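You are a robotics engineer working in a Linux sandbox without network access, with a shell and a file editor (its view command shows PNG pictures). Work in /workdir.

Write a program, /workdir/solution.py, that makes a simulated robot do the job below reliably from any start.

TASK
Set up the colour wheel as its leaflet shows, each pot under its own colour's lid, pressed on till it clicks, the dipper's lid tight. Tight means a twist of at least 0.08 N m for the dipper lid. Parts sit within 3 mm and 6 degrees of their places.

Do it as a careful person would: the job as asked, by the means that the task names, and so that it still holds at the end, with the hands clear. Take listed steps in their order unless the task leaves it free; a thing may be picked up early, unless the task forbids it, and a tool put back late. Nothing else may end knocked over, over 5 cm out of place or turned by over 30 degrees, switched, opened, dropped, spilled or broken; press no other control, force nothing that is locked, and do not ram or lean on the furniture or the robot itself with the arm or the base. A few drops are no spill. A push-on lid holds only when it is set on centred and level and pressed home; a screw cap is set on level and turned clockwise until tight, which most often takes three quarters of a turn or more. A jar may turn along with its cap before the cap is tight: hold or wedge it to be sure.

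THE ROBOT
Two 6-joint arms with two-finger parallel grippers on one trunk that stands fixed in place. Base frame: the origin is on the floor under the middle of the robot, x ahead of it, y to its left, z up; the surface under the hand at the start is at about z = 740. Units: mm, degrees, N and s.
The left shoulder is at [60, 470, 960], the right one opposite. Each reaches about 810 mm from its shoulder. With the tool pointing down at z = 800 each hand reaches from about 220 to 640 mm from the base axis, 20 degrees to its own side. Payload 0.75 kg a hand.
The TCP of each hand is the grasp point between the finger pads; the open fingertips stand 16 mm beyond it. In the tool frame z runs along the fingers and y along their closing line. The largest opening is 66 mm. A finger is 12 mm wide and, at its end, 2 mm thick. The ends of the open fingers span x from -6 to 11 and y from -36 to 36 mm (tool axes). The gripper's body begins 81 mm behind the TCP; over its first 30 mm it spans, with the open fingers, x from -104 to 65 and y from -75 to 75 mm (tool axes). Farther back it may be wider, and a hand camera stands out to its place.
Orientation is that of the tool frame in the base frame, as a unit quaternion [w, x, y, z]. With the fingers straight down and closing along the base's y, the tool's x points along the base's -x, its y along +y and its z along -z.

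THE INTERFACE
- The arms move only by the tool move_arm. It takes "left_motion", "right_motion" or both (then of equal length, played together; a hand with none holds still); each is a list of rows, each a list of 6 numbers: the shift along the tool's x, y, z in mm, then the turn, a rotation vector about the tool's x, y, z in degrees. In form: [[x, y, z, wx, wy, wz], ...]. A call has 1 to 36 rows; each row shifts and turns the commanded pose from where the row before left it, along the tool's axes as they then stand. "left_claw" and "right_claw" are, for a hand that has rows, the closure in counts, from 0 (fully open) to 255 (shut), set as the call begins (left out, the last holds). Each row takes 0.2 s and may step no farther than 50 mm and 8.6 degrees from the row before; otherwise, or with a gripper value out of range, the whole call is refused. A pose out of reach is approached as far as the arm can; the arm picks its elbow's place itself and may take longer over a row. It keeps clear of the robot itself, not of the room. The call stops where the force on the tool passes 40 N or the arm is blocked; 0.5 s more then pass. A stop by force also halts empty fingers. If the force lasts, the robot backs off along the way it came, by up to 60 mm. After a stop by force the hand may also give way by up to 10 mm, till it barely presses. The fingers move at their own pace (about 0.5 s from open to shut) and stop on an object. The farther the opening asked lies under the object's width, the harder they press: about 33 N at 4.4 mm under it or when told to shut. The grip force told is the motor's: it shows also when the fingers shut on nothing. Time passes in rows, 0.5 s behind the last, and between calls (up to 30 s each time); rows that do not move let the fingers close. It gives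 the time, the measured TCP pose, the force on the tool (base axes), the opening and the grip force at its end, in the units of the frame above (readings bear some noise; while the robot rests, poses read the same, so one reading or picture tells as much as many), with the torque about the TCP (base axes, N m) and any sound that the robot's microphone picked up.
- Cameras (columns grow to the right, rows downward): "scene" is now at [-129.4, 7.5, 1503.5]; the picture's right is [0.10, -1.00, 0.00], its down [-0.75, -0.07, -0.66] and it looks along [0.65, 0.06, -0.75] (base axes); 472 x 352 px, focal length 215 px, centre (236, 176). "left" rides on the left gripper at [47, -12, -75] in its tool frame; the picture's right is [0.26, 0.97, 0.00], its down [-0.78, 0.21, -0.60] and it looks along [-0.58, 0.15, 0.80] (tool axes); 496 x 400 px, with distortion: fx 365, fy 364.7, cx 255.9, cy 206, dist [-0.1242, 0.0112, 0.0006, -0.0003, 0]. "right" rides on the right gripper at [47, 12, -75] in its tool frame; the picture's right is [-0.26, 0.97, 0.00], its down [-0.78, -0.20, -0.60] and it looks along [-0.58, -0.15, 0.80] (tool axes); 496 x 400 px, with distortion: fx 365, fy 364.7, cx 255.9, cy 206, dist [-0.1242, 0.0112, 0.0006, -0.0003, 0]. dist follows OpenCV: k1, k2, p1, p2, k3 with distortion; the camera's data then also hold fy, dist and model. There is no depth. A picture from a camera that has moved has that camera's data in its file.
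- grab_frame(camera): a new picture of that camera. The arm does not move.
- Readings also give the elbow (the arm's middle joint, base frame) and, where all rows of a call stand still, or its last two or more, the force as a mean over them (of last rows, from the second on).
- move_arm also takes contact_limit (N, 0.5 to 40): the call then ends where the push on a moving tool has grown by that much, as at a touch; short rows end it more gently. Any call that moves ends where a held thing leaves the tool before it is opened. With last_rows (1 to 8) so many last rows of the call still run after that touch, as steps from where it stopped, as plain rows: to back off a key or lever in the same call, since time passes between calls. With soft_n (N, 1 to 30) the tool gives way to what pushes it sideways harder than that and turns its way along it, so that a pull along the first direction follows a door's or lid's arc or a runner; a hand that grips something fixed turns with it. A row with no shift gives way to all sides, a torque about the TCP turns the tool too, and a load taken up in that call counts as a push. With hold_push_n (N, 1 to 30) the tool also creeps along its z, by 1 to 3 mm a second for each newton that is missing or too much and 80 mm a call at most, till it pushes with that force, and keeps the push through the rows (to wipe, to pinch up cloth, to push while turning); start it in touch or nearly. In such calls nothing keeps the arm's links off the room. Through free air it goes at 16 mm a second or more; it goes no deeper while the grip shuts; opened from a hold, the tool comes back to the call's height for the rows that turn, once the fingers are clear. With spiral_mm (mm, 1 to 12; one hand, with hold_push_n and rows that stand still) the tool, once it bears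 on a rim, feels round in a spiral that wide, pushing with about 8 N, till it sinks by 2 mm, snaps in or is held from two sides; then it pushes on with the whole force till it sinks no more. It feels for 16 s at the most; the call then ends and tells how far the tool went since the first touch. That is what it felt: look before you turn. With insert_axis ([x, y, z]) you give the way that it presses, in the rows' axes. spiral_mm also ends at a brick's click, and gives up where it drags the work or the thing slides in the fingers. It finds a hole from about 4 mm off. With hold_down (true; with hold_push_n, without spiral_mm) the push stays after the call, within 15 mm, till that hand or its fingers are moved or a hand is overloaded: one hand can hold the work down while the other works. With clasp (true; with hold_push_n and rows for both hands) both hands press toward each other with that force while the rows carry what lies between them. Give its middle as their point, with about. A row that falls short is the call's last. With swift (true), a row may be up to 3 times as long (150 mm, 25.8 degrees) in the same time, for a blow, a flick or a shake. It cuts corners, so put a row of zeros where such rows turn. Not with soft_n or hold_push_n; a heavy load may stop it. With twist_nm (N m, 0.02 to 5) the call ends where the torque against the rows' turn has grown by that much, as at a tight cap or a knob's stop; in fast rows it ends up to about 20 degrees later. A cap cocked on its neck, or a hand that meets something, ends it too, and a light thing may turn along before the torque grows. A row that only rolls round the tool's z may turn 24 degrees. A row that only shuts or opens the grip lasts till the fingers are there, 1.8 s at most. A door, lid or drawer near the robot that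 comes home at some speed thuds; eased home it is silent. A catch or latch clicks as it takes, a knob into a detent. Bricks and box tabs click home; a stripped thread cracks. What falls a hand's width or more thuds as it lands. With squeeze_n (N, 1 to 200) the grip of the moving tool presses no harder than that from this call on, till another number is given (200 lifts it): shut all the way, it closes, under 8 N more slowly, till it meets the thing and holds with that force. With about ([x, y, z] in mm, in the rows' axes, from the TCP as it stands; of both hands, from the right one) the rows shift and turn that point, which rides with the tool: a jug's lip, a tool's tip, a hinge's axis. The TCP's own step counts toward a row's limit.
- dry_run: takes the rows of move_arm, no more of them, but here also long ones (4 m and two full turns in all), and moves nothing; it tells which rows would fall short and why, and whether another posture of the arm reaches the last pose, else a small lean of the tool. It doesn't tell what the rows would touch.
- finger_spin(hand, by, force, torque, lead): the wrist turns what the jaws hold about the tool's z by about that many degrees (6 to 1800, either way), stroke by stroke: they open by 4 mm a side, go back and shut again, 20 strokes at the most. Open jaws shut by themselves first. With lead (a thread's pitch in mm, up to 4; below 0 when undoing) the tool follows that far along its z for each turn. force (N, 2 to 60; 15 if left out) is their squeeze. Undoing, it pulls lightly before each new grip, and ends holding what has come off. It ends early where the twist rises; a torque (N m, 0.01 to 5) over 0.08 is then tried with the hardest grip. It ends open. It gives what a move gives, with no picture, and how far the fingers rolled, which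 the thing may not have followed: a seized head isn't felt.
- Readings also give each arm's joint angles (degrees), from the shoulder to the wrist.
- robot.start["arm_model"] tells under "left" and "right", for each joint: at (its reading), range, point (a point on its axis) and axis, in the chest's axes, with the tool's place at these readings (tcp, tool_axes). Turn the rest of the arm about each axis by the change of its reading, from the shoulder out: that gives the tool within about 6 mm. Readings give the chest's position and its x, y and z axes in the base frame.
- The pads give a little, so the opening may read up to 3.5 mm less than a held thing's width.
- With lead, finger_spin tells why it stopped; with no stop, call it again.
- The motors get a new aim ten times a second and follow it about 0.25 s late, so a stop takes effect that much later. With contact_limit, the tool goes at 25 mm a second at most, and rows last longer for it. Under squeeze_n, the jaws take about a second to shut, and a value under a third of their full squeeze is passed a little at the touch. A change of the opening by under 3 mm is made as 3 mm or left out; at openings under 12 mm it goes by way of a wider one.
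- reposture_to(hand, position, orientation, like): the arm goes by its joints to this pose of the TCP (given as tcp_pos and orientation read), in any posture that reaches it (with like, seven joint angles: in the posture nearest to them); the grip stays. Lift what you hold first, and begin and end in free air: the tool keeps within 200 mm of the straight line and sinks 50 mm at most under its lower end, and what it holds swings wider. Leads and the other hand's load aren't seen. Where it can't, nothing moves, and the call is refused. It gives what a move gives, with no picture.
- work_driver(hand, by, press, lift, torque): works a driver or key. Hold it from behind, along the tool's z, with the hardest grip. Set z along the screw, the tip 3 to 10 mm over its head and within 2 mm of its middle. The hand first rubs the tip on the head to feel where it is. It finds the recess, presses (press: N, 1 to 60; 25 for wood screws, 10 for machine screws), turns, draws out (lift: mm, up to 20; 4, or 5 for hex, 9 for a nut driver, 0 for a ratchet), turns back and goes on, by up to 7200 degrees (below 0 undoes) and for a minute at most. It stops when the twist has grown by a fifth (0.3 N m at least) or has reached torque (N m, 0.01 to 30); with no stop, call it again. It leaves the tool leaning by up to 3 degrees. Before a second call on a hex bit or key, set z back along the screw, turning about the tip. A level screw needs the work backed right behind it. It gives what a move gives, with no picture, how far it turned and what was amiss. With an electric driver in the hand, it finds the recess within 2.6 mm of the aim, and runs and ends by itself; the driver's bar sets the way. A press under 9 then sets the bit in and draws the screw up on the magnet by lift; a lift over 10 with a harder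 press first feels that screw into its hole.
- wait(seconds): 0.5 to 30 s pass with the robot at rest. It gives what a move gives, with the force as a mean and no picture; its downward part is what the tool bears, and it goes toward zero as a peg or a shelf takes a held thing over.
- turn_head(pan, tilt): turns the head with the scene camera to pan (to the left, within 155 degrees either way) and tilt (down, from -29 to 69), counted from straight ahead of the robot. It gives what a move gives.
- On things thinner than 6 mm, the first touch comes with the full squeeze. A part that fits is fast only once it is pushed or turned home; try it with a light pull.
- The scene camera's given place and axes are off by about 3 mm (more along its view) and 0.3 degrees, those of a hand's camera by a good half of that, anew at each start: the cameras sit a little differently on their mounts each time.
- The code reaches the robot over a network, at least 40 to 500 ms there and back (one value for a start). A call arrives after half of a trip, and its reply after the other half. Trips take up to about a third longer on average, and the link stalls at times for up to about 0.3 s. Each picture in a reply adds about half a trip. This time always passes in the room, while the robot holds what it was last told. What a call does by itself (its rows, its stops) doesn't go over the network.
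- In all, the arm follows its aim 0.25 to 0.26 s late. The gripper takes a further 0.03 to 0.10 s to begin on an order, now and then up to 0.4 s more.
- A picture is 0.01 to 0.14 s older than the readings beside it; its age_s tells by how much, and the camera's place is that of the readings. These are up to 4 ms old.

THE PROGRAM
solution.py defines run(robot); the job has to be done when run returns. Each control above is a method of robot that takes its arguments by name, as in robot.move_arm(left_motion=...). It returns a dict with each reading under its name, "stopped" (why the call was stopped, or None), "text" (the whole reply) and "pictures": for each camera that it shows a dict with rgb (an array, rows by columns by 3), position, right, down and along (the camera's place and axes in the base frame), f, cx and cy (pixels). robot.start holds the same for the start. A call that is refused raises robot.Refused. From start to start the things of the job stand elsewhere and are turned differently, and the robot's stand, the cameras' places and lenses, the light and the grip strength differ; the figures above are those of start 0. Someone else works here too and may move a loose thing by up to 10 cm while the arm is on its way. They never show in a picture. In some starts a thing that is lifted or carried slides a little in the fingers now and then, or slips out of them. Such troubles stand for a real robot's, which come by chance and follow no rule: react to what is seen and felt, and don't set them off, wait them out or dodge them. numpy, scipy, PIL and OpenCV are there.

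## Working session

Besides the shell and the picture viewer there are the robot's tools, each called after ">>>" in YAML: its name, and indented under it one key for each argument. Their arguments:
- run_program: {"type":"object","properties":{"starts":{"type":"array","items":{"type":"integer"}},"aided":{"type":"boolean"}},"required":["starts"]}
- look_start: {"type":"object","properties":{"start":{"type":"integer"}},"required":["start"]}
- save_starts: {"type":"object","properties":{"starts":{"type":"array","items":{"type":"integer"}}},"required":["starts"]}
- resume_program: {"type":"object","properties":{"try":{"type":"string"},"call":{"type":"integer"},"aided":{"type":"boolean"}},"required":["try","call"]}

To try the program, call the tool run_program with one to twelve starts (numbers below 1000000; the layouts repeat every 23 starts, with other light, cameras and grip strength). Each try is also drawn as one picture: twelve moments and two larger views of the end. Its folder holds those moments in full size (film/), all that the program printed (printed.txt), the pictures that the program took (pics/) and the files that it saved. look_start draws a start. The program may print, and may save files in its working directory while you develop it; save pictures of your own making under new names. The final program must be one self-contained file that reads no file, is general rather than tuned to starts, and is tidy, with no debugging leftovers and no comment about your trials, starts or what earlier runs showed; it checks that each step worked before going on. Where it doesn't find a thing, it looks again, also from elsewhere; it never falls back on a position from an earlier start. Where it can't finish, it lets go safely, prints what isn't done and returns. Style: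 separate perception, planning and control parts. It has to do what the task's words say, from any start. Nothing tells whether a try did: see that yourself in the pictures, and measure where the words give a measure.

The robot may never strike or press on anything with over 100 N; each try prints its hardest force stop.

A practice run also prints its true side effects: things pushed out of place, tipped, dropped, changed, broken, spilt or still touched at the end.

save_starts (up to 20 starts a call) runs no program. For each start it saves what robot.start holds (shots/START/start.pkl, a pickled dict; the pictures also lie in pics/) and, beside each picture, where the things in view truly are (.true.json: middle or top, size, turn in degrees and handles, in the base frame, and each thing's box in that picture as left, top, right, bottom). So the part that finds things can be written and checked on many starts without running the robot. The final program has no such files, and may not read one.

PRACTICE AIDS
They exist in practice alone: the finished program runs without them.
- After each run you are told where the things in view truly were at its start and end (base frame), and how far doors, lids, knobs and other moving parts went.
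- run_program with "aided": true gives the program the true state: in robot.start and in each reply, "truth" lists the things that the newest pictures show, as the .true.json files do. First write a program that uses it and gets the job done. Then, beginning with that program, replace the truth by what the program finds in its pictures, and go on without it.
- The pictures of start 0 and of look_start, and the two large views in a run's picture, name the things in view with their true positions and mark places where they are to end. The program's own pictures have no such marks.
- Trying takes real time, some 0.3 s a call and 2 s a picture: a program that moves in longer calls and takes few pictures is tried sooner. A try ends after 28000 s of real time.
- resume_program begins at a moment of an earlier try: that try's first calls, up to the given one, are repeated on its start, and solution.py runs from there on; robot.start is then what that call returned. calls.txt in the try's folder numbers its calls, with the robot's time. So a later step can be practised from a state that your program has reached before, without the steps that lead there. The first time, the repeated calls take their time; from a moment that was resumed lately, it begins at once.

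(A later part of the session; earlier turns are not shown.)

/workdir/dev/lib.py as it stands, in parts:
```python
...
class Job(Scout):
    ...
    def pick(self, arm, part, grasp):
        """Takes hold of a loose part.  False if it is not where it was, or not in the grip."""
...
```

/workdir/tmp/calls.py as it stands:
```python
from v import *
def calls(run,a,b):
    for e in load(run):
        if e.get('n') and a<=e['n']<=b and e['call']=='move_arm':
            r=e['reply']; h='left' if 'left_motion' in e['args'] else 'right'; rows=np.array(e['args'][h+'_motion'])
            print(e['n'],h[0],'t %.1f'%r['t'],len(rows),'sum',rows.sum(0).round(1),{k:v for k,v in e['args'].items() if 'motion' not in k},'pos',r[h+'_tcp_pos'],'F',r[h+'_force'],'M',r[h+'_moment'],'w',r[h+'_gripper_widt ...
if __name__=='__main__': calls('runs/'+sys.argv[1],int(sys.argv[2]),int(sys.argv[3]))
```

>>> run_program:
  starts: [11,20,8,13,2,6,10,18,19,7,22,0]
  aided: true

```text
start 11: the program ran to its end; ended at 440 s after 277 calls; force stops 0; side effects: none; picture: runs/029_start11/film.png
truly, at the start (base frame, mm): colour wheel disc middle [510.0, -40.0, 760.0], turned -90.0 degrees; yellow paint pot middle [430.0, 212.0, 769.0], turned -128.0 degrees; orange paint pot middle [653.0, -22.0, 769.0], turned -75.0 degrees; red paint pot middle [344.0, 249.0, 757.0], turned 178.0 degrees; pink paint pot middle [630.0, 95.0, 769.0], turned -126.0 degrees; purple paint pot middle [367.0, 130.0, 755.0], turned 90.0 degrees; blue paint pot middle [421.0, 274.0, 769.0], turned 4.0 degrees; teal paint pot middle [367.0, -150.0, 757.0], turned 37.0 degrees; green paint pot middle [460.0, 342.0, 769.0], turned 162.0 degrees; water dipper middle [633.0, 292.0, 777.0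], turned -105.0 degrees; yellow pot lid middle [342.0, -361.0, 745.0], turned -26.0 degrees; orange pot lid middle [457.0, -406.0, 757.0], turned -20.0 degrees; red pot lid middle [664.0, -212.0, 757.0], turned -57.0 degrees; pink pot lid middle [433.0, -190.0, 757.0], turned -90.0 degrees; purple pot lid middle [592.0, -219.0, 757.0], turned -144.0 degrees; blue pot lid middle [433.0, -256.0, 757.0], turned -90.0 degrees
truly, at the end (base frame, mm): colour wheel disc middle [510.0, -39.0, 760.0], turned -90.0 degrees; yellow paint pot middle [430.0, 212.0, 769.0], turned -128.0 degrees; orange paint pot middle [653.0, -22.0, 769.0], turned -75.0 degrees; red paint pot middle [510.0, -107.0, 774.0], turned 127.0 degrees; pink paint pot middle [462.0, -87.0, 774.0], turned -146.0 degrees; purple paint pot middle [367.0, 130.0, 755.0], turned 90.0 degrees; blue paint pot middle [421.0, 274.0, 769.0], turned 4.0 degrees; teal paint pot middle [367.0, -150.0, 757.0], turned 37.0 degrees; green paint pot middle [460.0, 342.0, 769.0], turned 162.0 degrees; water dipper middle [510.0, -39.0, 782.0], turned -152.0 degrees; yellow pot lid middle [342.0, -361.0, 745.0], turned -26.0 degrees; orange pot lid middle [457.0, -406.0, 757.0], turned -20.0 degrees; red pot lid middle [664.0, -212.0, 757.0], turned -57.0 degrees; pink pot lid middle [433.0, -190.0, 757.0], turned -90.0 degrees; purple pot lid middle [592.0, -219.0, 757.0], turned -144.0 degrees; blue pot lid middle [433.0, -256.0, 757.0], turned -90.0 degrees
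Stopped: no hand can take the orange pot to its place.
Not done: orange pot, yellow pot, green pot, teal pot, blue pot, purple pot, green lid, teal lid, blue lid, purple lid, pink lid, red lid, orange lid, yellow lid
calls 277 cpu 21

start 20: the program ran to its end; ended at 1248 s after 780 calls; force stops 0; side effects: none; picture: runs/029_start20/film.png
truly, at the start (base frame, mm): colour wheel disc middle [510.0, -140.0, 760.0], turned -90.0 degrees; yellow paint pot middle [488.0, 9.0, 769.0], turned 6.0 degrees; orange paint pot middle [662.0, -29.0, 769.0], turned -25.0 degrees; red paint pot middle [488.0, 88.0, 769.0], turned 122.0 degrees; pink paint pot middle [645.0, -108.0, 769.0], turned 112.0 degrees; purple paint pot middle [406.0, 56.0, 769.0], turned -179.0 degrees; blue paint pot middle [431.0, 155.0, 769.0], turned 88.0 degrees; teal paint pot middle [374.0, 112.0, 757.0], turned 43.0 degrees; green paint pot middle [352.0, 219.0, 755.0], turned -92.0 degrees; water dipper middle [558.0, 200.0, 777.0], turned -179.0 degrees; yellow pot lid middle [463.0, -415.0, 757.0], turned -109.0 degrees; orange pot lid middle [334.0, -450.0, 745.0], turned -133.0 degrees; red pot lid middle [655.0, -300.0, 757.0], turned 158.0 degrees; pink pot lid middle [274.0, -206.0, 745.0], turned -125.0 degrees; purple pot lid middle [573.0, -320.0, 757.0], turned -133.0 degrees; blue pot lid middle [433.0, -356.0, 757.0], turned -90.0 degrees
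truly, at the end (base frame, mm): colour wheel disc middle [510.0, -140.0, 760.0], turned -90.0 degrees; yellow paint pot middle [578.0, -140.0, 774.0], turned -14.0 degrees; orange paint pot middle [558.0, -188.0, 774.0], turned -167.0 degrees; red paint pot middle [510.0, -208.0, 774.0], turned 72.0 degrees; pink paint pot middle [462.0, -188.0, 774.0], turned 80.0 degrees; purple paint pot middle [443.0, -139.0, 774.0], turned 180.0 degrees; blue paint pot middle [462.0, -91.0, 774.0], turned 18.0 degrees; teal paint pot middle [511.0, -72.0, 774.0], turned 41.0 degrees; green paint pot middle [558.0, -92.0, 774.0], turned -10.0 degrees; water dipper middle [510.0, -140.0, 782.0], turned 150.0 degrees; orange pot lid middle [558.0, -188.0, 790.0], turned -134.0 degrees; red pot lid middle [510.0, -208.0, 790.0], turned 168.0 degrees; pink pot lid middle [462.0, -188.0, 790.0], turned -155.0 degrees; purple pot lid middle [443.0, -139.0, 790.0], turned -113.0 degrees; blue pot lid middle [462.0, -91.0, 790.0], turned -61.0 degrees; teal pot lid middle [511.0, -72.0, 790.0], turned 164.0 degrees
calls 780 cpu 38

start 8: the program ran to its end; ended at 1249 s after 876 calls; force stops 0; side effects: none; picture: runs/029_start8/film.png
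truly, at the start (base frame, mm): colour wheel disc middle [510.0, -90.0, 760.0], turned -90.0 degrees; yellow paint pot middle [507.0, 279.0, 769.0], turned -69.0 degrees; orange paint pot middle [565.0, 101.0, 769.0], turned 111.0 degrees; red paint pot middle [460.0, 150.0, 769.0], turned 178.0 degrees; pink paint pot middle [619.0, 66.0, 769.0], turned 127.0 degrees; purple paint pot middle [368.0, 56.0, 755.0], turned -89.0 degrees; blue paint pot middle [380.0, 131.0, 757.0], turned -145.0 degrees; teal paint pot middle [368.0, 229.0, 757.0], turned -4.0 degrees; green paint pot middle [488.0, 80.0, 769.0], turned 160.0 degrees; water dipper middle [610.0, 186.0, 777.0], turned 36.0 degrees; yellow pot lid middle [321.0, -366.0, 745.0], turned 23.0 degrees; orange pot lid middle [384.0, -440.0, 752.0], turned 14.0 degrees; red pot lid middle [587.0, -257.0, 757.0], turned -14.0 degrees; pink pot lid middle [497.0, -299.0, 757.0], turned -5.0 degrees; purple pot lid middle [643.0, -233.0, 757.0], turned 126.0 degrees; blue pot lid middle [397.0, -263.0, 757.0], turned -10.0 degrees
truly, at the end (base frame, mm): colour wheel disc middle [511.0, -89.0, 760.0], turned -90.0 degrees; yellow paint pot middle [579.0, -89.0, 774.0], turned -143.0 degrees; orange paint pot middle [559.0, -137.0, 774.0], turned 21.0 degrees; red paint pot middle [511.0, -157.0, 774.0], turned 74.0 degrees; pink paint pot middle [463.0, -137.0, 774.0], turned 66.0 degrees; purple paint pot middle [443.0, -89.0, 774.0], turned -38.0 degrees; blue paint pot middle [463.0, -41.0, 774.0], turned -115.0 degrees; teal paint pot middle [511.0, -21.0, 774.0], turned 66.0 degrees; green paint pot middle [559.0, -41.0, 774.0], turned 107.0 degrees; water dipper middle [511.0, -89.0, 782.0], turned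 -31.0 degrees; orange pot lid middle [559.0, -137.0, 790.0], turned 112.0 degrees; red pot lid middle [511.0, -157.0, 790.0], turned -4.0 degrees; pink pot lid middle [463.0, -137.0, 790.0], turned 35.0 degrees; purple pot lid middle [443.0, -89.0, 790.0], turned 155.0 degrees; blue pot lid middle [463.0, -41.0, 790.0], turned -1.0 degrees; teal pot lid middle [511.0, -21.0, 790.0], turned -179.0 degrees
calls 876 cpu 37

start 13: the program ran to its end; ended at 1425 s after 852 calls; force stops 0; side effects: none; picture: runs/029_start13/film.png
truly, at the start (base frame, mm): colour wheel disc middle [510.0, -40.0, 760.0], turned -90.0 degrees; yellow paint pot middle [445.0, 110.0, 769.0], turned -67.0 degrees; orange paint pot middle [654.0, 154.0, 769.0], turned -171.0 degrees; red paint pot middle [347.0, 115.0, 755.0], turned -91.0 degrees; pink paint pot middle [645.0, 91.0, 769.0], turned 51.0 degrees; purple paint pot middle [377.0, 163.0, 757.0], turned 70.0 degrees; blue paint pot middle [334.0, 379.0, 755.0], turned 102.0 degrees; teal paint pot middle [435.0, 279.0, 769.0], turned 75.0 degrees; green paint pot middle [453.0, 224.0, 769.0], turned -92.0 degrees; water dipper middle [538.0, 318.0, 777.0], turned -163.0 degrees; yellow pot lid middle [346.0, -403.0, 745.0], turned 119.0 degrees; orange pot lid middle [484.0, -418.0, 757.0], turned 156.0 degrees; red pot lid middle [633.0, -234.0, 757.0], turned -118.0 degrees; pink pot lid middle [327.0, -149.0, 745.0], turned 117.0 degrees; purple pot lid middle [563.0, -253.0, 757.0], turned -112.0 degrees; blue pot lid middle [349.0, -240.0, 745.0], turned -147.0 degrees
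truly, at the end (base frame, mm): colour wheel disc middle [511.0, -39.0, 760.0], turned -90.0 degrees; yellow paint pot middle [579.0, -39.0, 774.0], turned -95.0 degrees; orange paint pot middle [559.0, -88.0, 774.0], turned 126.0 degrees; red paint pot middle [510.0, -108.0, 774.0], turned 104.0 degrees; pink paint pot middle [463.0, -87.0, 774.0], turned -18.0 degrees; purple paint pot middle [443.0, -39.0, 774.0], turned 80.0 degrees; blue paint pot middle [463.0, 9.0, 774.0], turned -90.0 degrees; teal paint pot middle [511.0, 28.0, 774.0], turned 95.0 degrees; green paint pot middle [560.0, 9.0, 774.0], turned -43.0 degrees; water dipper middle [511.0, -39.0, 782.0], turned 149.0 degrees; red pot lid middle [510.0, -108.0, 790.0], turned -123.0 degrees; purple pot lid middle [443.0, -39.0, 790.0], turned -81.0 degrees; blue pot lid middle [463.0, 9.0, 790.0], turned -88.0 degrees; dipper lid middle [511.0, -39.0, 805.0], turned -139.0 degrees
calls 852 cpu 39

start 2: the program ran to its end; ended at 1109 s after 746 calls; force stops 0; side effects: none; picture: runs/029_start2/film.png
truly, at the start (base frame, mm): colour wheel disc middle [510.0, 60.0, 760.0], turned -90.0 degrees; yellow paint pot middle [501.0, 276.0, 769.0], turned -90.0 degrees; orange paint pot middle [587.0, 211.0, 769.0], turned 103.0 degrees; red paint pot middle [446.0, 207.0, 769.0], turned -98.0 degrees; pink paint pot middle [657.0, 160.0, 769.0], turned -76.0 degrees; purple paint pot middle [348.0, 334.0, 757.0], turned -104.0 degrees; blue paint pot middle [342.0, 278.0, 757.0], turned 42.0 degrees; teal paint pot middle [378.0, 219.0, 757.0], turned -46.0 degrees; green paint pot middle [427.0, 317.0, 769.0], turned 145.0 degrees; water dipper middle [533.0, 412.0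, 777.0], turned 28.0 degrees; yellow pot lid middle [495.0, -223.0, 757.0], turned -155.0 degrees; orange pot lid middle [401.0, -283.0, 757.0], turned -45.0 degrees; red pot lid middle [569.0, -156.0, 757.0], turned -90.0 degrees; pink pot lid middle [322.0, -42.0, 745.0], turned 99.0 degrees; purple pot lid middle [647.0, -109.0, 757.0], turned 147.0 degrees; blue pot lid middle [364.0, -132.0, 745.0], turned -36.0 degrees
truly, at the end (base frame, mm): colour wheel disc middle [511.0, 60.0, 760.0], turned -90.0 degrees; yellow paint pot middle [579.0, 60.0, 774.0], turned -59.0 degrees; orange paint pot middle [559.0, 12.0, 774.0], turned 84.0 degrees; water dipper middle [511.0, 59.0, 782.0], turned -31.0 degrees; yellow pot lid middle [579.0, 60.0, 790.0], turned -74.0 degrees; orange pot lid middle [559.0, 12.0, 790.0], turned 66.0 degrees; red pot lid middle [512.0, -8.0, 790.0], turned -90.0 degrees; pink pot lid middle [463.0, 11.0, 790.0], turned 118.0 degrees; purple pot lid middle [443.0, 60.0, 790.0], turned 166.0 degrees; blue pot lid middle [463.0, 107.0, 790.0], turned 6.0 degrees; teal pot lid middle [511.0, 127.0, 790.0], turned -40.0 degrees; green pot lid middle [559.0, 108.0, 790.0], turned -49.0 degrees; dipper lid middle [511.0, 59.0, 805.0], turned -139.0 degrees
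calls 746 cpu 29

start 6: the program ran to its end; ended at 1256 s after 773 calls; force stops 0; side effects: none; picture: runs/029_start6/film.png
truly, at the start (base frame, mm): colour wheel disc middle [510.0, -140.0, 760.0], turned -90.0 degrees; yellow paint pot middle [492.0, 171.0, 769.0], turned 1.0 degrees; orange paint pot middle [655.0, -197.0, 769.0], turned 30.0 degrees; red paint pot middle [490.0, 28.0, 769.0], turned 175.0 degrees; pink paint pot middle [666.0, -128.0, 769.0], turned -123.0 degrees; purple paint pot middle [371.0, 69.0, 757.0], turned 179.0 degrees; blue paint pot middle [397.0, 224.0, 769.0], turned 97.0 degrees; teal paint pot middle [469.0, 223.0, 769.0], turned 125.0 degrees; green paint pot middle [361.0, 162.0, 757.0], turned -167.0 degrees; water dipper middle [572.0, 234.0, 777.0], turned 92.0 degrees; yellow pot lid middle [299.0, -397.0, 745.0], turned -94.0 degrees; orange pot lid middle [431.0, -482.0, 757.0], turned 75.0 degrees; red pot lid middle [594.0, -363.0, 757.0], turned 113.0 degrees; pink pot lid middle [460.0, -282.0, 757.0], turned -34.0 degrees; purple pot lid middle [655.0, -261.0, 757.0], turned -136.0 degrees; blue pot lid middle [338.0, -247.0, 745.0], turned -158.0 degrees
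truly, at the end (base frame, mm): colour wheel disc middle [510.0, -140.0, 760.0], turned -90.0 degrees; yellow paint pot middle [578.0, -140.0, 774.0], turned -46.0 degrees; orange paint pot middle [558.0, -188.0, 774.0], turned 59.0 degrees; red paint pot middle [510.0, -208.0, 774.0], turned 154.0 degrees; pink paint pot middle [462.0, -188.0, 774.0], turned -81.0 degrees; purple paint pot middle [442.0, -140.0, 774.0], turned 168.0 degrees; blue paint pot middle [462.0, -92.0, 774.0], turned 27.0 degrees; teal paint pot middle [510.0, -72.0, 774.0], turned 100.0 degrees; green paint pot middle [558.0, -92.0, 774.0], turned 142.0 degrees; water dipper middle [510.0, -140.0, 782.0], turned 28.0 degrees; red pot lid middle [510.0, -208.0, 790.0], turned 134.0 degrees; pink pot lid middle [462.0, -188.0, 790.0], turned -33.0 degrees; purple pot lid middle [442.0, -140.0, 790.0], turned -116.0 degrees; blue pot lid middle [462.0, -92.0, 790.0], turned -147.0 degrees; teal pot lid middle [510.0, -72.0, 790.0], turned -70.0 degrees; dipper lid middle [510.0, -140.0, 805.0], turned -82.0 degrees
calls 773 cpu 32

start 10: the program ran to its end; ended at 1328 s after 827 calls; force stops 0; side effects: none; picture: runs/029_start10/film.png
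truly, at the start (base frame, mm): colour wheel disc middle [510.0, -90.0, 760.0], turned -90.0 degrees; yellow paint pot middle [487.0, 179.0, 769.0], turned -108.0 degrees; orange paint pot middle [565.0, 104.0, 769.0], turned -30.0 degrees; red paint pot middle [492.0, 282.0, 769.0], turned 132.0 degrees; pink paint pot middle [623.0, 69.0, 769.0], turned 74.0 degrees; purple paint pot middle [420.0, 96.0, 769.0], turned -167.0 degrees; blue paint pot middle [367.0, 213.0, 757.0], turned 99.0 degrees; teal paint pot middle [352.0, -202.0, 757.0], turned -14.0 degrees; green paint pot middle [428.0, 271.0, 769.0], turned -38.0 degrees; water dipper middle [633.0, 136.0, 777.0], turned 100.0 degrees; yellow pot lid middle [423.0, -462.0, 757.0], turned -152.0 degrees; orange pot lid middle [289.0, -320.0, 745.0], turned -141.0 degrees; red pot lid middle [667.0, -201.0, 757.0], turned -30.0 degrees; pink pot lid middle [351.0, -305.0, 745.0], turned 5.0 degrees; purple pot lid middle [623.0, -314.0, 757.0], turned -159.0 degrees; blue pot lid middle [449.0, -288.0, 757.0], turned -19.0 degrees
truly, at the end (base frame, mm): colour wheel disc middle [511.0, -90.0, 760.0], turned -90.0 degrees; yellow paint pot middle [579.0, -90.0, 774.0], turned 180.0 degrees; orange paint pot middle [558.0, -137.0, 774.0], turned -34.0 degrees; red paint pot middle [510.0, -157.0, 774.0], turned 102.0 degrees; pink paint pot middle [463.0, -138.0, 774.0], turned 3.0 degrees; purple paint pot middle [443.0, -89.0, 774.0], turned -160.0 degrees; blue paint pot middle [463.0, -41.0, 774.0], turned 40.0 degrees; teal paint pot middle [511.0, -21.0, 774.0], turned -55.0 degrees; green paint pot middle [559.0, -41.0, 774.0], turned -108.0 degrees; water dipper middle [511.0, -90.0, 782.0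], turned 32.0 degrees; yellow pot lid middle [579.0, -90.0, 790.0], turned -169.0 degrees; orange pot lid middle [558.0, -137.0, 790.0], turned 129.0 degrees; red pot lid middle [510.0, -157.0, 790.0], turned -31.0 degrees; pink pot lid middle [463.0, -138.0, 790.0], turned 32.0 degrees; purple pot lid middle [443.0, -89.0, 790.0], turned -132.0 degrees; blue pot lid middle [463.0, -41.0, 790.0], turned -11.0 degrees
calls 827 cpu 31

start 18: the program ran to its end; ended at 1028 s after 760 calls; force stops 0; side effects: none; picture: runs/029_start18/film.png
truly, at the start (base frame, mm): colour wheel disc middle [510.0, -40.0, 760.0], turned -90.0 degrees; yellow paint pot middle [344.0, 214.0, 757.0], turned -5.0 degrees; orange paint pot middle [633.0, 131.0, 769.0], turned -46.0 degrees; red paint pot middle [481.0, 235.0, 769.0], turned -34.0 degrees; pink paint pot middle [641.0, 183.0, 769.0], turned 98.0 degrees; purple paint pot middle [482.0, 145.0, 769.0], turned 105.0 degrees; blue paint pot middle [494.0, 294.0, 769.0], turned 25.0 degrees; teal paint pot middle [378.0, 84.0, 757.0], turned 163.0 degrees; green paint pot middle [426.0, 290.0, 769.0], turned -89.0 degrees; water dipper middle [573.0, 327.0, 777.0], turned 58.0 degrees; yellow pot lid middle [396.0, -336.0, 757.0], turned 9.0 degrees; orange pot lid middle [502.0, -352.0, 757.0], turned -140.0 degrees; red pot lid middle [625.0, -258.0, 757.0], turned 119.0 degrees; pink pot lid middle [337.0, -130.0, 745.0], turned -171.0 degrees; purple pot lid middle [650.0, -159.0, 757.0], turned -87.0 degrees; blue pot lid middle [268.0, -120.0, 745.0], turned 136.0 degrees
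truly, at the end (base frame, mm): colour wheel disc middle [510.0, -40.0, 760.0], turned -90.0 degrees; yellow paint pot middle [578.0, -40.0, 774.0], turned -31.0 degrees; orange paint pot middle [558.0, -88.0, 774.0], turned -67.0 degrees; red paint pot middle [510.0, -108.0, 774.0], turned -64.0 degrees; pink paint pot middle [462.0, -87.0, 774.0], turned 79.0 degrees; purple paint pot middle [442.0, -40.0, 774.0], turned 115.0 degrees; blue paint pot middle [462.0, 8.0, 774.0], turned -5.0 degrees; teal paint pot middle [510.0, 29.0, 774.0], turned 174.0 degrees; green paint pot middle [558.0, 9.0, 774.0], turned -148.0 degrees; water dipper middle [510.0, -40.0, 782.0], turned 28.0 degrees; yellow pot lid middle [578.0, -40.0, 790.0], turned 107.0 degrees; orange pot lid middle [558.0, -88.0, 790.0], turned -103.0 degrees; red pot lid middle [510.0, -108.0, 790.0], turned 129.0 degrees; pink pot lid middle [462.0, -87.0, 790.0], turned -161.0 degrees; purple pot lid middle [442.0, -40.0, 790.0], turned -57.0 degrees; blue pot lid middle [462.0, 8.0, 790.0], turned -165.0 degrees
calls 760 cpu 30

start 19: the program ran to its end; ended at 218 s after 158 calls; force stops 0; side effects: none; picture: runs/029_start19/film.png
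truly, at the start (base frame, mm): colour wheel disc middle [518.0, -24.0, 760.0], turned -91.0 degrees; yellow paint pot middle [480.0, 344.0, 769.0], turned -98.0 degrees; orange paint pot middle [564.0, 180.0, 769.0], turned 20.0 degrees; red paint pot middle [485.0, 144.0, 769.0], turned 170.0 degrees; pink paint pot middle [635.0, 173.0, 769.0], turned -127.0 degrees; purple paint pot middle [422.0, 118.0, 769.0], turned -71.0 degrees; blue paint pot middle [508.0, 203.0, 769.0], turned 79.0 degrees; teal paint pot middle [360.0, 223.0, 757.0], turned 109.0 degrees; green paint pot middle [369.0, 151.0, 757.0], turned 15.0 degrees; water dipper middle [617.0, 288.0, 777.0], turned -25.0 degrees; yellow pot lid middle [453.0, -341.0, 757.0], turned -91.0 degrees; orange pot lid middle [461.0, -403.0, 757.0], turned 159.0 degrees; red pot lid middle [660.0, -160.0, 757.0], turned 114.0 degrees; pink pot lid middle [326.0, -196.0, 745.0], turned 168.0 degrees; purple pot lid middle [652.0, -238.0, 757.0], turned 38.0 degrees; blue pot lid middle [435.0, -175.0, 757.0], turned 77.0 degrees
truly, at the end (base frame, mm): colour wheel disc middle [518.0, -24.0, 760.0], turned -91.0 degrees; yellow paint pot middle [480.0, 344.0, 769.0], turned -98.0 degrees; orange paint pot middle [564.0, 180.0, 769.0], turned 20.0 degrees; red paint pot middle [485.0, 144.0, 769.0], turned 170.0 degrees; pink paint pot middle [635.0, 173.0, 769.0], turned -127.0 degrees; purple paint pot middle [422.0, 118.0, 769.0], turned -71.0 degrees; blue paint pot middle [508.0, 203.0, 769.0], turned 79.0 degrees; teal paint pot middle [360.0, 223.0, 757.0], turned 109.0 degrees; green paint pot middle [369.0, 151.0, 757.0], turned 15.0 degrees; water dipper middle [602.0, 210.0, 775.0], turned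 -53.0 degrees; yellow pot lid middle [453.0, -341.0, 757.0], turned -91.0 degrees; orange pot lid middle [461.0, -403.0, 757.0], turned 159.0 degrees; red pot lid middle [660.0, -160.0, 757.0], turned 114.0 degrees; pink pot lid middle [326.0, -196.0, 745.0], turned 168.0 degrees; purple pot lid middle [652.0, -238.0, 757.0], turned 38.0 degrees; blue pot lid middle [435.0, -175.0, 757.0], turned 77.0 degrees
Stopped: the dipper would not go into its place.
Not done: dipper, dipper lid, pink pot, red pot, orange pot, yellow pot, green pot, teal pot, blue pot, purple pot, green lid, teal lid, blue lid, purple lid, pink lid, red lid, orange lid, yellow lid
calls 158 cpu 20

start 7: the program ran to its end; ended at 1224 s after 859 calls; force stops 0; side effects: none; picture: runs/029_start7/film.png
truly, at the start (base frame, mm): colour wheel disc middle [515.0, -40.0, 760.0], turned -90.0 degrees; yellow paint pot middle [365.0, -121.0, 757.0], turned -105.0 degrees; orange paint pot middle [630.0, 178.0, 769.0], turned -162.0 degrees; red paint pot middle [418.0, 246.0, 769.0], turned -39.0 degrees; pink paint pot middle [623.0, 117.0, 769.0], turned -167.0 degrees; purple paint pot middle [459.0, 315.0, 769.0], turned -42.0 degrees; blue paint pot middle [452.0, 122.0, 769.0], turned -58.0 degrees; teal paint pot middle [348.0, 156.0, 757.0], turned 148.0 degrees; green paint pot middle [367.0, 304.0, 757.0], turned 40.0 degrees; water dipper middle [529.0, 307.0, 777.0], turned -84.0 degrees; yellow pot lid middle [354.0, -339.0, 745.0], turned -41.0 degrees; orange pot lid middle [502.0, -402.0, 757.0], turned -128.0 degrees; red pot lid middle [655.0, -246.0, 757.0], turned 89.0 degrees; pink pot lid middle [393.0, -202.0, 753.0], turned 143.0 degrees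; purple pot lid middle [601.0, -200.0, 757.0], turned -93.0 degrees; blue pot lid middle [439.0, -257.0, 757.0], turned -90.0 degrees
truly, at the end (base frame, mm): colour wheel disc middle [516.0, -40.0, 760.0], turned -90.0 degrees; orange paint pot middle [565.0, -88.0, 774.0], turned -171.0 degrees; red paint pot middle [516.0, -108.0, 774.0], turned -58.0 degrees; pink paint pot middle [468.0, -88.0, 774.0], turned 130.0 degrees; purple paint pot middle [449.0, -40.0, 774.0], turned -113.0 degrees; blue paint pot middle [468.0, 9.0, 774.0], turned -69.0 degrees; teal paint pot middle [516.0, 28.0, 774.0], turned 138.0 degrees; green paint pot middle [564.0, 9.0, 774.0], turned -90.0 degrees; water dipper middle [516.0, -40.0, 782.0], turned -150.0 degrees; yellow pot lid middle [584.0, -39.0, 790.0], turned -140.0 degrees; red pot lid middle [516.0, -108.0, 790.0], turned 98.0 degrees; pink pot lid middle [468.0, -88.0, 790.0], turned 15.0 degrees; purple pot lid middle [449.0, -40.0, 790.0], turned -73.0 degrees; blue pot lid middle [468.0, 9.0, 790.0], turned -99.0 degrees; teal pot lid middle [516.0, 28.0, 790.0], turned -109.0 degrees; green pot lid middle [564.0, 9.0, 790.0], turned -119.0 degrees
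calls 859 cpu 35

start 22: the program ran to its end; ended at 1308 s after 851 calls; force stops 0; side effects: none; picture: runs/029_start22/film.png
truly, at the start (base frame, mm): colour wheel disc middle [510.0, -140.0, 760.0], turned -90.0 degrees; yellow paint pot middle [377.0, 160.0, 757.0], turned 22.0 degrees; orange paint pot middle [553.0, 50.0, 769.0], turned -178.0 degrees; red paint pot middle [361.0, 63.0, 757.0], turned -29.0 degrees; pink paint pot middle [655.0, -100.0, 769.0], turned 123.0 degrees; purple paint pot middle [436.0, 168.0, 769.0], turned -179.0 degrees; blue paint pot middle [365.0, 228.0, 755.0], turned 88.0 degrees; teal paint pot middle [453.0, 19.0, 769.0], turned 59.0 degrees; green paint pot middle [454.0, 224.0, 769.0], turned -56.0 degrees; water dipper middle [640.0, 101.0, 777.0], turned 156.0 degrees; yellow pot lid middle [351.0, -362.0, 745.0], turned -122.0 degrees; orange pot lid middle [460.0, -404.0, 757.0], turned 152.0 degrees; red pot lid middle [632.0, -290.0, 757.0], turned -142.0 degrees; pink pot lid middle [386.0, -291.0, 752.0], turned -121.0 degrees; purple pot lid middle [590.0, -351.0, 757.0], turned -45.0 degrees; blue pot lid middle [510.0, -326.0, 757.0], turned -171.0 degrees
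truly, at the end (base frame, mm): colour wheel disc middle [510.0, -139.0, 760.0], turned -90.0 degrees; yellow paint pot middle [578.0, -139.0, 774.0], turned -27.0 degrees; orange paint pot middle [558.0, -188.0, 774.0], turned 101.0 degrees; red paint pot middle [511.0, -207.0, 774.0], turned -58.0 degrees; pink paint pot middle [462.0, -187.0, 774.0], turned 165.0 degrees; purple paint pot middle [443.0, -140.0, 774.0], turned 120.0 degrees; blue paint pot middle [462.0, -92.0, 774.0], turned -94.0 degrees; teal paint pot middle [511.0, -71.0, 774.0], turned 71.0 degrees; green paint pot middle [559.0, -91.0, 774.0], turned -116.0 degrees; water dipper middle [511.0, -139.0, 782.0], turned 88.0 degrees; yellow pot lid middle [578.0, -139.0, 790.0], turned 178.0 degrees; orange pot lid middle [558.0, -188.0, 790.0], turned 174.0 degrees; red pot lid middle [511.0, -207.0, 790.0], turned -132.0 degrees; pink pot lid middle [462.0, -187.0, 790.0], turned 87.0 degrees; purple pot lid middle [443.0, -140.0, 790.0], turned -24.0 degrees; blue pot lid middle [462.0, -92.0, 790.0], turned -152.0 degrees
calls 851 cpu 34

start 0: the program ran to its end; ended at 1015 s after 752 calls; force stops 0; side effects: none; picture: runs/029_start0/film.png
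truly, at the start (base frame, mm): colour wheel disc middle [510.0, 60.0, 760.0], turned -90.0 degrees; yellow paint pot middle [450.0, 260.0, 769.0], turned -123.0 degrees; orange paint pot middle [628.0, 281.0, 769.0], turned -147.0 degrees; red paint pot middle [454.0, 404.0, 769.0], turned -104.0 degrees; pink paint pot middle [653.0, 107.0, 769.0], turned -71.0 degrees; purple paint pot middle [399.0, 198.0, 769.0], turned -167.0 degrees; blue paint pot middle [400.0, 396.0, 769.0], turned 170.0 degrees; teal paint pot middle [438.0, 317.0, 769.0], turned 11.0 degrees; green paint pot middle [344.0, 302.0, 757.0], turned 43.0 degrees; water dipper middle [639.0, 360.0, 777.0], turned 64.0 degrees; yellow pot lid middle [326.0, -266.0, 745.0], turned -18.0 degrees; orange pot lid middle [443.0, -296.0, 757.0], turned 68.0 degrees; red pot lid middle [645.0, -132.0, 757.0], turned -36.0 degrees; pink pot lid middle [388.0, -81.0, 753.0], turned 71.0 degrees; purple pot lid middle [542.0, -81.0, 757.0], turned 103.0 degrees; blue pot lid middle [433.0, -156.0, 757.0], turned -90.0 degrees
truly, at the end (base frame, mm): colour wheel disc middle [510.0, 60.0, 760.0], turned -90.0 degrees; yellow paint pot middle [579.0, 60.0, 774.0], turned -98.0 degrees; orange paint pot middle [558.0, 12.0, 774.0], turned 168.0 degrees; red paint pot middle [510.0, -8.0, 774.0], turned 154.0 degrees; water dipper middle [510.0, 60.0, 782.0], turned 28.0 degrees; yellow pot lid middle [579.0, 60.0, 790.0], turned 22.0 degrees; orange pot lid middle [558.0, 12.0, 790.0], turned -172.0 degrees; red pot lid middle [510.0, -8.0, 790.0], turned 3.0 degrees; pink pot lid middle [462.0, 12.0, 790.0], turned -63.0 degrees; purple pot lid middle [443.0, 60.0, 790.0], turned 112.0 degrees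; blue pot lid middle [463.0, 108.0, 790.0], turned -43.0 degrees; teal pot lid middle [511.0, 128.0, 790.0], turned 7.0 degrees; green pot lid middle [558.0, 107.0, 790.0], turned -179.0 degrees; dipper lid middle [510.0, 60.0, 805.0], turned -47.0 degrees
calls 752 cpu 28
```

```bash
cd /workdir && python3 tmp/sum.py -b runs/029_* | cut -c1-260; echo; cut -c1-200 runs/029_start19/trace.txt | tail -50
```

```text
029_start0 261 yellow pot: P(2.1,L,22) low 5.64 
684 yellow lid: P(5.3,R,0,via) low 0.13 P(1.3,L,22) low 1.90  
029_start10 371 yellow pot: P(4.5,L,8,via) low 0.25 P(0.5,R,22) low 11.65 WIG 0.55 
787 yellow lid: P(1.6,R,22) low 4.53 WIG 2.78  
029_start11 FIND_WHEEL P(29.8,R,55,via) PICK-NO 
119 dipper lid: P(0.4,R,22) PICK-NO P(0.4,R,22) low 1.98 WIG 1.14 sF sF sF sF sF sT 
271 orange pot: P(inf,None,None) MAKE_ROOM P(inf,None,None) P(inf,None,None) P(inf,None,None)
029_start13 400 yellow pot: P(7.3,L,8,via) low 0.39 P(3.3,R,27) low 9.84 WIG 0.14 
817 yellow lid: P(4.4,R,27) low 1.84  
029_start18 328 yellow pot: P(6.8,L,8,via) low -0.65 P(2.7,R,27) low 9.76 WIG 2.07 
386 green pot: P(4.1,L,27) PICK-NO P(3.8,L,27) low 2.84 
716 yellow lid: P(3.7,R,27) low 5.44 WIG 2.00  
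029_start19 80 dipper: P(3.1,L,27) SLIP LOCATE_FOOT-NO LOCATE_CLOSELY-NO LOCATE-NO LOCATE_FOOT-NO LOCATE_CLOSELY-NO LOCATE-NO LOCATE_FOOT-NO LOCATE_CLOSELY-NO LOCATE-NO LOCATE_FOOT-NO LOCATE_CLOSELY-NO LOCATE-NO LOCATE_FOOT-NO LOCATE_CLOSELY-NO LOCATE-NO LOCAT
029_start2 277 yellow pot: P(1.8,L,22) low -0.13 
689 yellow lid: P(5.3,R,8,via) low 1.05 P(1.3,L,22) low 1.60  
029_start20 350 yellow pot: P(0.4,R,22) low 0.14 
751 yellow lid: P(0.5,R,16) low 1.55  
029_start22 348 yellow pot: P(4.1,L,8,via) low 0.97 P(0.1,R,16) low 9.43 WIG -0.53 
812 yellow lid: P(1.2,R,16) low 1.74  
029_start6 301 yellow pot: P(4.0,L,8,via) low 2.78 P(0.0,R,16) low 2.08 
350 green pot: P(4.2,L,8,via) PICK-NO P(4.2,L,0,via) low -0.16 P(0.2,R,16) low 1.56 
738 yellow lid: P(1.4,R,16) low 2.86  
029_start7 323 orange pot: P(4.8,L,22,via) low 1.91 P(0.3,R,22) low 3.65 FIND_WHEEL TRI INSPECT-NO TRI P(0.7,R,22) low 7.94 WIG 7.18 FIND_WHEEL TRI INSPECT-NO TRI P(6.1,R,31) low 1.04 
454 yellow pot: P(3.9,R,27) low -0.42 
812 yellow lid: P(4.3,R,27) low 5.75 WIG 1.54  
029_start8 257 red pot: P(4.0,L,8,via) low 0.33 P(0.0,R,8) PICK-NO P(0.3,R,16) low 0.08 
366 yellow pot: P(4.5,L,8,via) low -0.07 P(0.5,R,22) low 10.12 WIG 1.20 
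822 yellow lid: P(2.0,R,22) low 4.61 WIG 2.89 INSERT-NO low 2.00  

 114    < recognise dipper [609.7 216.2 801.5]<0.0@52 = [607.8 209.6 801.5]<0.0@15 ([602.0, 210.0, 775.0], 91, -53.0)
 114    < locate_foot  = False
 114    < locate_closely dipper = False
 114    < locate dipper = False
 114   < carry = None
 114   > carry dipper
 116    < recognise dipper [609.7 216.2 801.5]<0.0@52 = [608.6 215.9 801.5]<0.0@45 ([602.0, 210.0, 775.0], 91, -53.0)
 122    < recognise dipper [608.6 215.9 801.5]<0.0@45 = [608.2 222.  801.5]<0.0@38 ([602.0, 210.0, 775.0], 91, -53.0)
 122    < recognise dipper [608.6 215.9 801.5]<0.0@45 = [603.3 217.  801.5]<0.0@99 ([602.0, 210.0, 775.0], 91, -53.0)
 122    < recognise dipper [608.6 215.9 801.5]<0.0@45 = [606.2 210.1 801.4]<0.0@77 ([602.0, 210.0, 775.0], 91, -53.0)
 122    < locate_foot  = False
 122    < locate_closely dipper = False
 122    < locate dipper = False
 122   < carry = None
 122   > carry dipper
 124    < recognise dipper [608.6 215.9 801.5]<0.0@45 = [610.1 216.4 801.5]<0.0@8 ([602.0, 210.0, 775.0], 91, -53.0)
 130    < recognise dipper [610.1 216.4 801.5]<0.0@8 = [608.4 221.7 801.4]<0.0@8 ([602.0, 210.0, 775.0], 91, -53.0)
 130    < recognise dipper [610.1 216.4 801.5]<0.0@8 = [602.8 217.3 801.4]<0.0@22 ([602.0, 210.0, 775.0], 91, -53.0)
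 130    < recognise dipper [610.1 216.4 801.5]<0.0@8 = [606.4 210.5 801.4]<0.0@-21 ([602.0, 210.0, 775.0], 91, -53.0)
 130    < locate_foot  = False
 130    < locate_closely dipper = False
 130    < locate dipper = False
 130   < carry = None
 130   > carry dipper
 132    < recognise dipper [610.1 216.4 801.5]<0.0@8 = [610.2 216.9 801.4]<0.0@9 ([602.0, 210.0, 775.0], 91, -53.0)
 138    < recognise dipper [610.2 216.9 801.4]<0.0@9 = [608.4 222.4 801.4]<0.0@-2 ([602.0, 210.0, 775.0], 91, -53.0)
 138    < recognise dipper [610.2 216.9 801.4]<0.0@9 = [603.5 216.5 801.5]<0.0@-2 ([602.0, 210.0, 775.0], 91, -53.0)
 138    < recognise dipper [610.2 216.9 801.4]<0.0@9 = [606.6 210.6 801.4]<0.0@-4 ([602.0, 210.0, 775.0], 91, -53.0)
 138    < locate_foot  = False
 138    < locate_closely dipper = False
 138    < locate dipper = False
 138   < carry = None
 138   > carry dipper
 140    < recognise dipper [610.2 216.9 801.4]<0.0@9 = [609.6 215.7 801.4]<0.0@-4 ([602.0, 210.0, 775.0], 91, -53.0)
 146    < recognise dipper [609.6 215.7 801.4]<0.0@-4 = [608.5 222.2 801.4]<0.0@-30 ([602.0, 210.0, 775.0], 91, -53.0)
 146    < recognise dipper [609.6 215.7 801.4]<0.0@-4 = [602.9 216.7 801.5]<0.0@31 ([602.0, 210.0, 775.0], 91, -53.0)
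 146    < recognise dipper [609.6 215.7 801.4]<0.0@-4 = [607.3 210.  801.5]<0.0@-59 ([602.0, 210.0, 775.0], 91, -53.0)
 146    < locate_foot  = False
 146    < locate_closely dipper = False
 146    < locate dipper = False
 146   < carry = None
 146   > carry dipper
 148    < recognise dipper [609.6 215.7 801.4]<0.0@-4 = [609.3 215.6 801.4]<0.0@-5 ([602.0, 210.0, 775.0], 91, -53.0)
 154    < recognise dipper [609.3 215.6 801.4]<0.0@-5 = [608.4 221.3 801.4]<0.0@-8 ([602.0, 210.0, 775.0], 91, -53.0)
 154    < recognise dipper [609.3 215.6 801.4]<0.0@-5 = [603.2 216.9 801.4]<0.0@24 ([602.0, 210.0, 775.0], 91, -53.0)
 154    < recognise dipper [609.3 215.6 801.4]<0.0@-5 = [606.6 210.1 801.4]<0.0@-22 ([602.0, 210.0, 775.0], 91, -53.0)
 154    < locate_foot  = False
 154    < locate_closely dipper = False
 154    < locate dipper = False
 154   < carry = None
```

```bash
cd /workdir && cut -c1-200 runs/029_start11/trace.txt | grep -n -i "orange" | head -30; cat tmp/st.py
```

```text
7:  80  > carry orange pot
8:  82   < recognise orange pot [662.2 -15.9 786. ]<0.0@151 = [660.9 -14.4 786. ]<0.0@150 ([653.0, -22.0, 769.0], 0, -75.0)
9:  82   < locate orange pot = True
10:  82   plan orange pot [660.9 -14.4 786. ]<0.0@150 Move(29.8 R lean 55 goal [ 563.8 -274.1  786. ]<0.0@0)
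11:  85   < recognise orange pot [660.9 -14.4 786. ]<0.0@150 = None ([653.0, -22.0, 769.0], 0, -75.0)
12:  85   < pick R orange pot [-11.1  -9.3   2. ]<125.0@40 = False
159: 271  > install orange pot
160: 271   > carry orange pot
161: 273    < recognise orange pot [660.9 -14.4 786. ]<0.0@150 = [660.7 -14.3 786. ]<0.0@166 ([653.0, -22.0, 769.0], 0, -75.0)
162: 273    < locate orange pot = True
163: 273    plan orange pot [660.7 -14.3 786. ]<0.0@166 Move(inf None lean None goal None)
164: 273    > make_room orange pot
165: 273     plan orange pot [660.7 -14.3 786. ]<0.0@166 Move(inf None lean None goal None)
166: 273     plan orange pot [660.7 -14.3 786. ]<0.0@166 Move(inf None lean None goal None)
167: 273     plan orange pot [660.7 -14.3 786. ]<0.0@166 Move(inf None lean None goal None)
from v import *
def state(run,call):
    L=load('runs/'+run); st=dict(L[0]['reply']); st['pictures']={k:pic(L[0],k) for k in st['pictures']}
    class P: start=st
    job=Job(P); S=[e for e in L if e['call']=='note' and e['tag']=='state' and e['n']<=call][-1]['state']
    for a,sv in zip(job.arms,S['arms']):
        c=sv['chain']; a.chain=Chain(c['shoulder'],c['lengths'],c['zeros']); a.mount=sv['mount']; a.angles=sv['angles']
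    t=job.table=Table(S['mat'],S['wheel']); t.loose={STEPS[k]:v for k,v in S['loose'].items()}; t.seated={STEPS[k]:v for k,v in S['seated'].items()}
    return job
```

```bash
cd /workdir && awk '$1>=80 && $1<=106' runs/029_start19/trace.txt | cut -c1-200; python3 tmp/calls.py 029_start19 88 100 | cut -c1-260; cat tmp/k7.py; python3 tmp/k7.py "029_start19:water dipper:88:100"; ls runs/029_start19/pics | tail -50 | tr '\n' ' '
```

```text
  80  < survey = None
  80  > install dipper
  80   > carry dipper
  84    < recognise dipper [623.3 286.9 801.5]<0.0@-166 = [623.9 287.1 801.5]<0.0@40 ([617.0, 288.0, 777.0], 0, -25.0)
  90    < recognise dipper [623.9 287.1 801.5]<0.0@40 = [623.  286.7 801.6]<0.0@110 ([617.0, 288.0, 777.0], 0, -25.0)
  90    < recognise dipper [623.9 287.1 801.5]<0.0@40 = [623.1 287.4 801.5]<0.0@10 ([617.0, 288.0, 777.0], 0, -25.0)
  90    < recognise dipper [623.9 287.1 801.5]<0.0@40 = [622.7 287.1 801.5]<0.0@-32 ([617.0, 288.0, 777.0], 0, -25.0)
  90    < orient_dipper  = 0.61
  90    < locate_foot  = True
  90    < locate_closely dipper = True
  90    < locate dipper = True
  90    plan dipper [622.7 287.1 801.5]<0.0@-32 Move(3.1 L lean 27 goal None)
  92    < recognise dipper [622.7 287.1 801.5]<0.0@-32 = [623.  287.1 801.4]<0.0@-168 ([617.0, 288.0, 777.0], 0, -25.0)
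  95    < settle L [622.  287.8 798.8]<153.0@-35 [ 3.2  0.  16.5] = [ 0.2 -0.6  0.7]
  96    < pick L dipper [-0.4  1.1 -2.6]<153.0@-70 = True
  96    > seat L
  98     !! left stopped in row 6 (left hand): the held thing left the tool; the commanded pose is now the measured one None [572.9 143.9 873.9] [1.4, -0.2, 0.7] [0.0, -0.03, 0.0] 0.0
  98     SLIP
  98   < carry = None
  98   > carry dipper
 100    < recognise dipper [608.5 212.8 801.5]<0.0@90 = [608.5 212.8 801.5]<0.0@86 ([602.0, 210.0, 775.0], 91, -53.0)
 106    < recognise dipper [608.5 212.8 801.5]<0.0@86 = [608.2 220.8 801.5]<0.0@96 ([602.0, 210.0, 775.0], 91, -53.0)
 106    < recognise dipper [608.5 212.8 801.5]<0.0@86 = [603.6 216.8 801.5]<0.0@97 ([602.0, 210.0, 775.0], 91, -53.0)
 106    < recognise dipper [608.5 212.8 801.5]<0.0@86 = [603.4 207.  801.5]<0.0@54 ([602.0, 210.0, 775.0], 91, -53.0)
 106    < locate_foot  = False
 106    < locate_closely dipper = False
 106    < locate dipper = False
 106   < carry = None
 106   > carry dipper
89 l t 127.6 8 sum [-11.9 -31.3  -0.8   5.8  -3.5 -39.7] {'left_claw': 0} pos [578.7, 253.4, 844.8] F [-7.1, 2.5, 0.5] M [-0.01, -0.05, -0.06] w 66.0 0.2  
91 l t 130.9 11 sum [-20.1  47.   -5.4   8.8 -27.4  60.1] {'left_claw': 37} pos [599.6, 293.9, 837.7] F [6.9, -1.5, -1.9] M [0.03, 0.07, -0.01] w 56.0 0.0  
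93 l t 133.0 7 sum [ 2.3 -9.2 56.7  0.6  0.1  0.9] {} pos [612.2, 281.2, 794.7] F [-4.8, 2.0, 1.4] M [-0.01, 0.08, 0.04] w 56.0 0.1  
94 l t 133.8 1 sum [ 5.3  7.   0.5 -0.5 -0.1 -1.2] {} pos [612.7, 281.8, 793.1] F [-3.2, 1.2, 2.0] M [0.02, 0.06, 0.04] w 56.0 0.1  
95 l t 134.6 1 sum [-7.7  2.5 -9.4 -0.4 -1.1  0.1] {} pos [614.0, 283.1, 793.6] F [2.7, -1.1, -3.0] M [0.0, -0.05, 0.04] w 56.0 0.1  
96 l t 136.2 4 sum [0. 0. 0. 0. 0. 0.] {'squeeze_n': 200.0, 'left_claw': 255} pos [614.1, 283.3, 794.1] F [1.9, -0.3, -0.4] M [0.0, -0.03, 0.03] w 43.5 32.9  
97 l t 137.9 6 sum [-32.1   3.1 -66.3  -0.3   0.2  -0.3] {} pos [613.2, 284.3, 861.3] F [-0.1, 0.2, -4.0] M [-0.05, -0.06, -0.03] w 43.5 32.8  
98 l t 140.2 14 sum [-116.1 -301.6   41.6    0.9   -0.7    4.4] {} pos [566.8, 142.3, 870.4] F [1.4, -0.2, 0.7] M [0.0, -0.03, 0.0] w 0.0 24.1 stopped in row 6 (left hand): the held thing left the tool; the commanded pose is now the measured one 
99 l t 142.1 7 sum [  33.8  -14.7 -132.    -2.6   25.9   -7.3] {'left_claw': 0} pos [500.5, 172.4, 992.7] F [-7.1, 5.4, -2.7] M [-0.05, 0.01, -0.04] w 66.0 0.1  
from v import *
for a in sys.argv[1:]:
    run,name,n0,n1=a.split(':'); L=load('runs/'+run); print(a)
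    for e in L:
        if e['call'] not in('note','start') and int(n0)<=e['n']<=int(n1):
            t=[(t['centre'],t['tilt']) for t in e['reply']['truth'] if t['name']==name]
            h='left' if 'left_motion' in e['args'] else 'right'
            print('  ',e['n'],t,e['reply'].get(h+'_tcp_pos'),e['reply'].get(h+'_force'),e['reply'].get(h+'_gripper_width'))
029_start19:water dipper:88:100
   88 [([617.0, 288.0, 777.0], 0)] None None None
   89 [([617.0, 288.0, 777.0], 0)] [578.7, 253.4, 844.8] [-7.1, 2.5, 0.5] 66.0
   90 [([617.0, 288.0, 777.0], 0)] None None None
   91 [([617.0, 288.0, 777.0], 0)] [599.6, 293.9, 837.7] [6.9, -1.5, -1.9] 56.0
   92 [([617.0, 288.0, 777.0], 0)] None None None
   93 [([617.0, 288.0, 777.0], 0)] [612.2, 281.2, 794.7] [-4.8, 2.0, 1.4] 56.0
   94 [([617.0, 288.0, 777.0], 0)] [612.7, 281.8, 793.1] [-3.2, 1.2, 2.0] 56.0
   95 [([617.0, 288.0, 777.0], 0)] [614.0, 283.1, 793.6] [2.7, -1.1, -3.0] 56.0
   96 [([618.0, 289.0, 777.0], 0)] [614.1, 283.3, 794.1] [1.9, -0.3, -0.4] 43.5
   97 [([615.0, 288.0, 844.0], 1)] [613.2, 284.3, 861.3] [-0.1, 0.2, -4.0] 43.5
   98 [([602.0, 210.0, 775.0], 91)] [566.8, 142.3, 870.4] [1.4, -0.2, 0.7] 0.0
   99 [([602.0, 210.0, 775.0], 91)] [500.5, 172.4, 992.7] [-7.1, 5.4, -2.7] 66.0
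   100 [([602.0, 210.0, 775.0], 91)] None None None
128_left.json 128_left.png 130_left.json 130_left.png 133_left.json 133_left.png 135_left.json 135_left.png 137_left.json 137_left.png 139_left.json 139_left.png 142_left.json 142_left.png 144_left.json 144_left.png 146_left.json 146_left.png 148_left.json 148_left.png 151_left.json 151_left.png 153_left.json 153_left.png 155_left.json 155_left.png 157_left.json 157_left.png 160_left.json 160_left.png 162_left.json 162_left.png 164_left.json 164_left.png 166_left.json 166_left.png 169_left.json 169_left.png 171_left.json 171_left.png 173_left.json 173_left.png 175_left.json 175_left.png 178_left.json 178_left.png 180_left.json 180_left.png 182_left.json 182_left.png 
```

```bash
cd /workdir; for d in runs/*; do if [ -f $d/trace.txt ]; then n=$(grep -c "left the tool" $d/trace.txt); s=$(grep -c SLIP $d/trace.txt); p=$(grep -c "< pick.*True" $d/trace.txt); if [ $p -gt 3 -o $s -gt 0 ]; then echo -n "$(basename $d):p$p,s$s,l$n  "; fi; fi; done; echo; grep -B6 -h SLIP runs/*/trace.txt | grep -E "pick|SLIP|!!" | cut -c1-200
```

```text
017_start10:p24,s0,l0  017_start2:p21,s0,l0  017_start3:p8,s0,l0  017_start6:p21,s0,l0  021_start0:p20,s0,l0  021_start13:p25,s0,l0  021_start20:p23,s0,l0  021_start21:p7,s0,l0  021_start22:p24,s0,l0  021_start7:p22,s0,l0  021_start8:p25,s0,l0  025_start1:p22,s0,l0  025_start11:p5,s0,l0  025_start12:p22,s0,l0  025_start14:p26,s1,l1  025_start15:p21,s0,l0  025_start16:p24,s0,l0  025_start17:p22,s0,l0  025_start21:p25,s0,l0  025_start3:p21,s0,l0  025_start4:p23,s0,l0  025_start5:p22,s0,l0  025_start9:p28,s0,l0  029_start0:p21,s0,l0  029_start10:p24,s0,l0  029_start11:p5,s0,l0  029_start13:p26,s0,l0  029_start18:p21,s0,l0  029_start19:p1,s1,l1  029_start2:p21,s0,l0  029_start20:p24,s0,l0  029_start22:p25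,s0,l0  029_start6:p23,s0,l0  029_start7:p24,s0,l0  029_start8:p26,s0,l0  
 378    < pick L yellow pot [-12.5   0.   -9.7]<90.0@-0 = True
 380     !! left stopped in row 6 (left hand): the held thing left the tool; the commanded pose is now the measured one None [508.6 272.6 849.4] [2.6, -1.3, -0.6] [0.01, 0.06, -0.05] 0.0
 380     SLIP
  96    < pick L dipper [-0.4  1.1 -2.6]<153.0@-70 = True
  98     !! left stopped in row 6 (left hand): the held thing left the tool; the commanded pose is now the measured one None [572.9 143.9 873.9] [1.4, -0.2, 0.7] [0.0, -0.03, 0.0] 0.0
  98     SLIP
```

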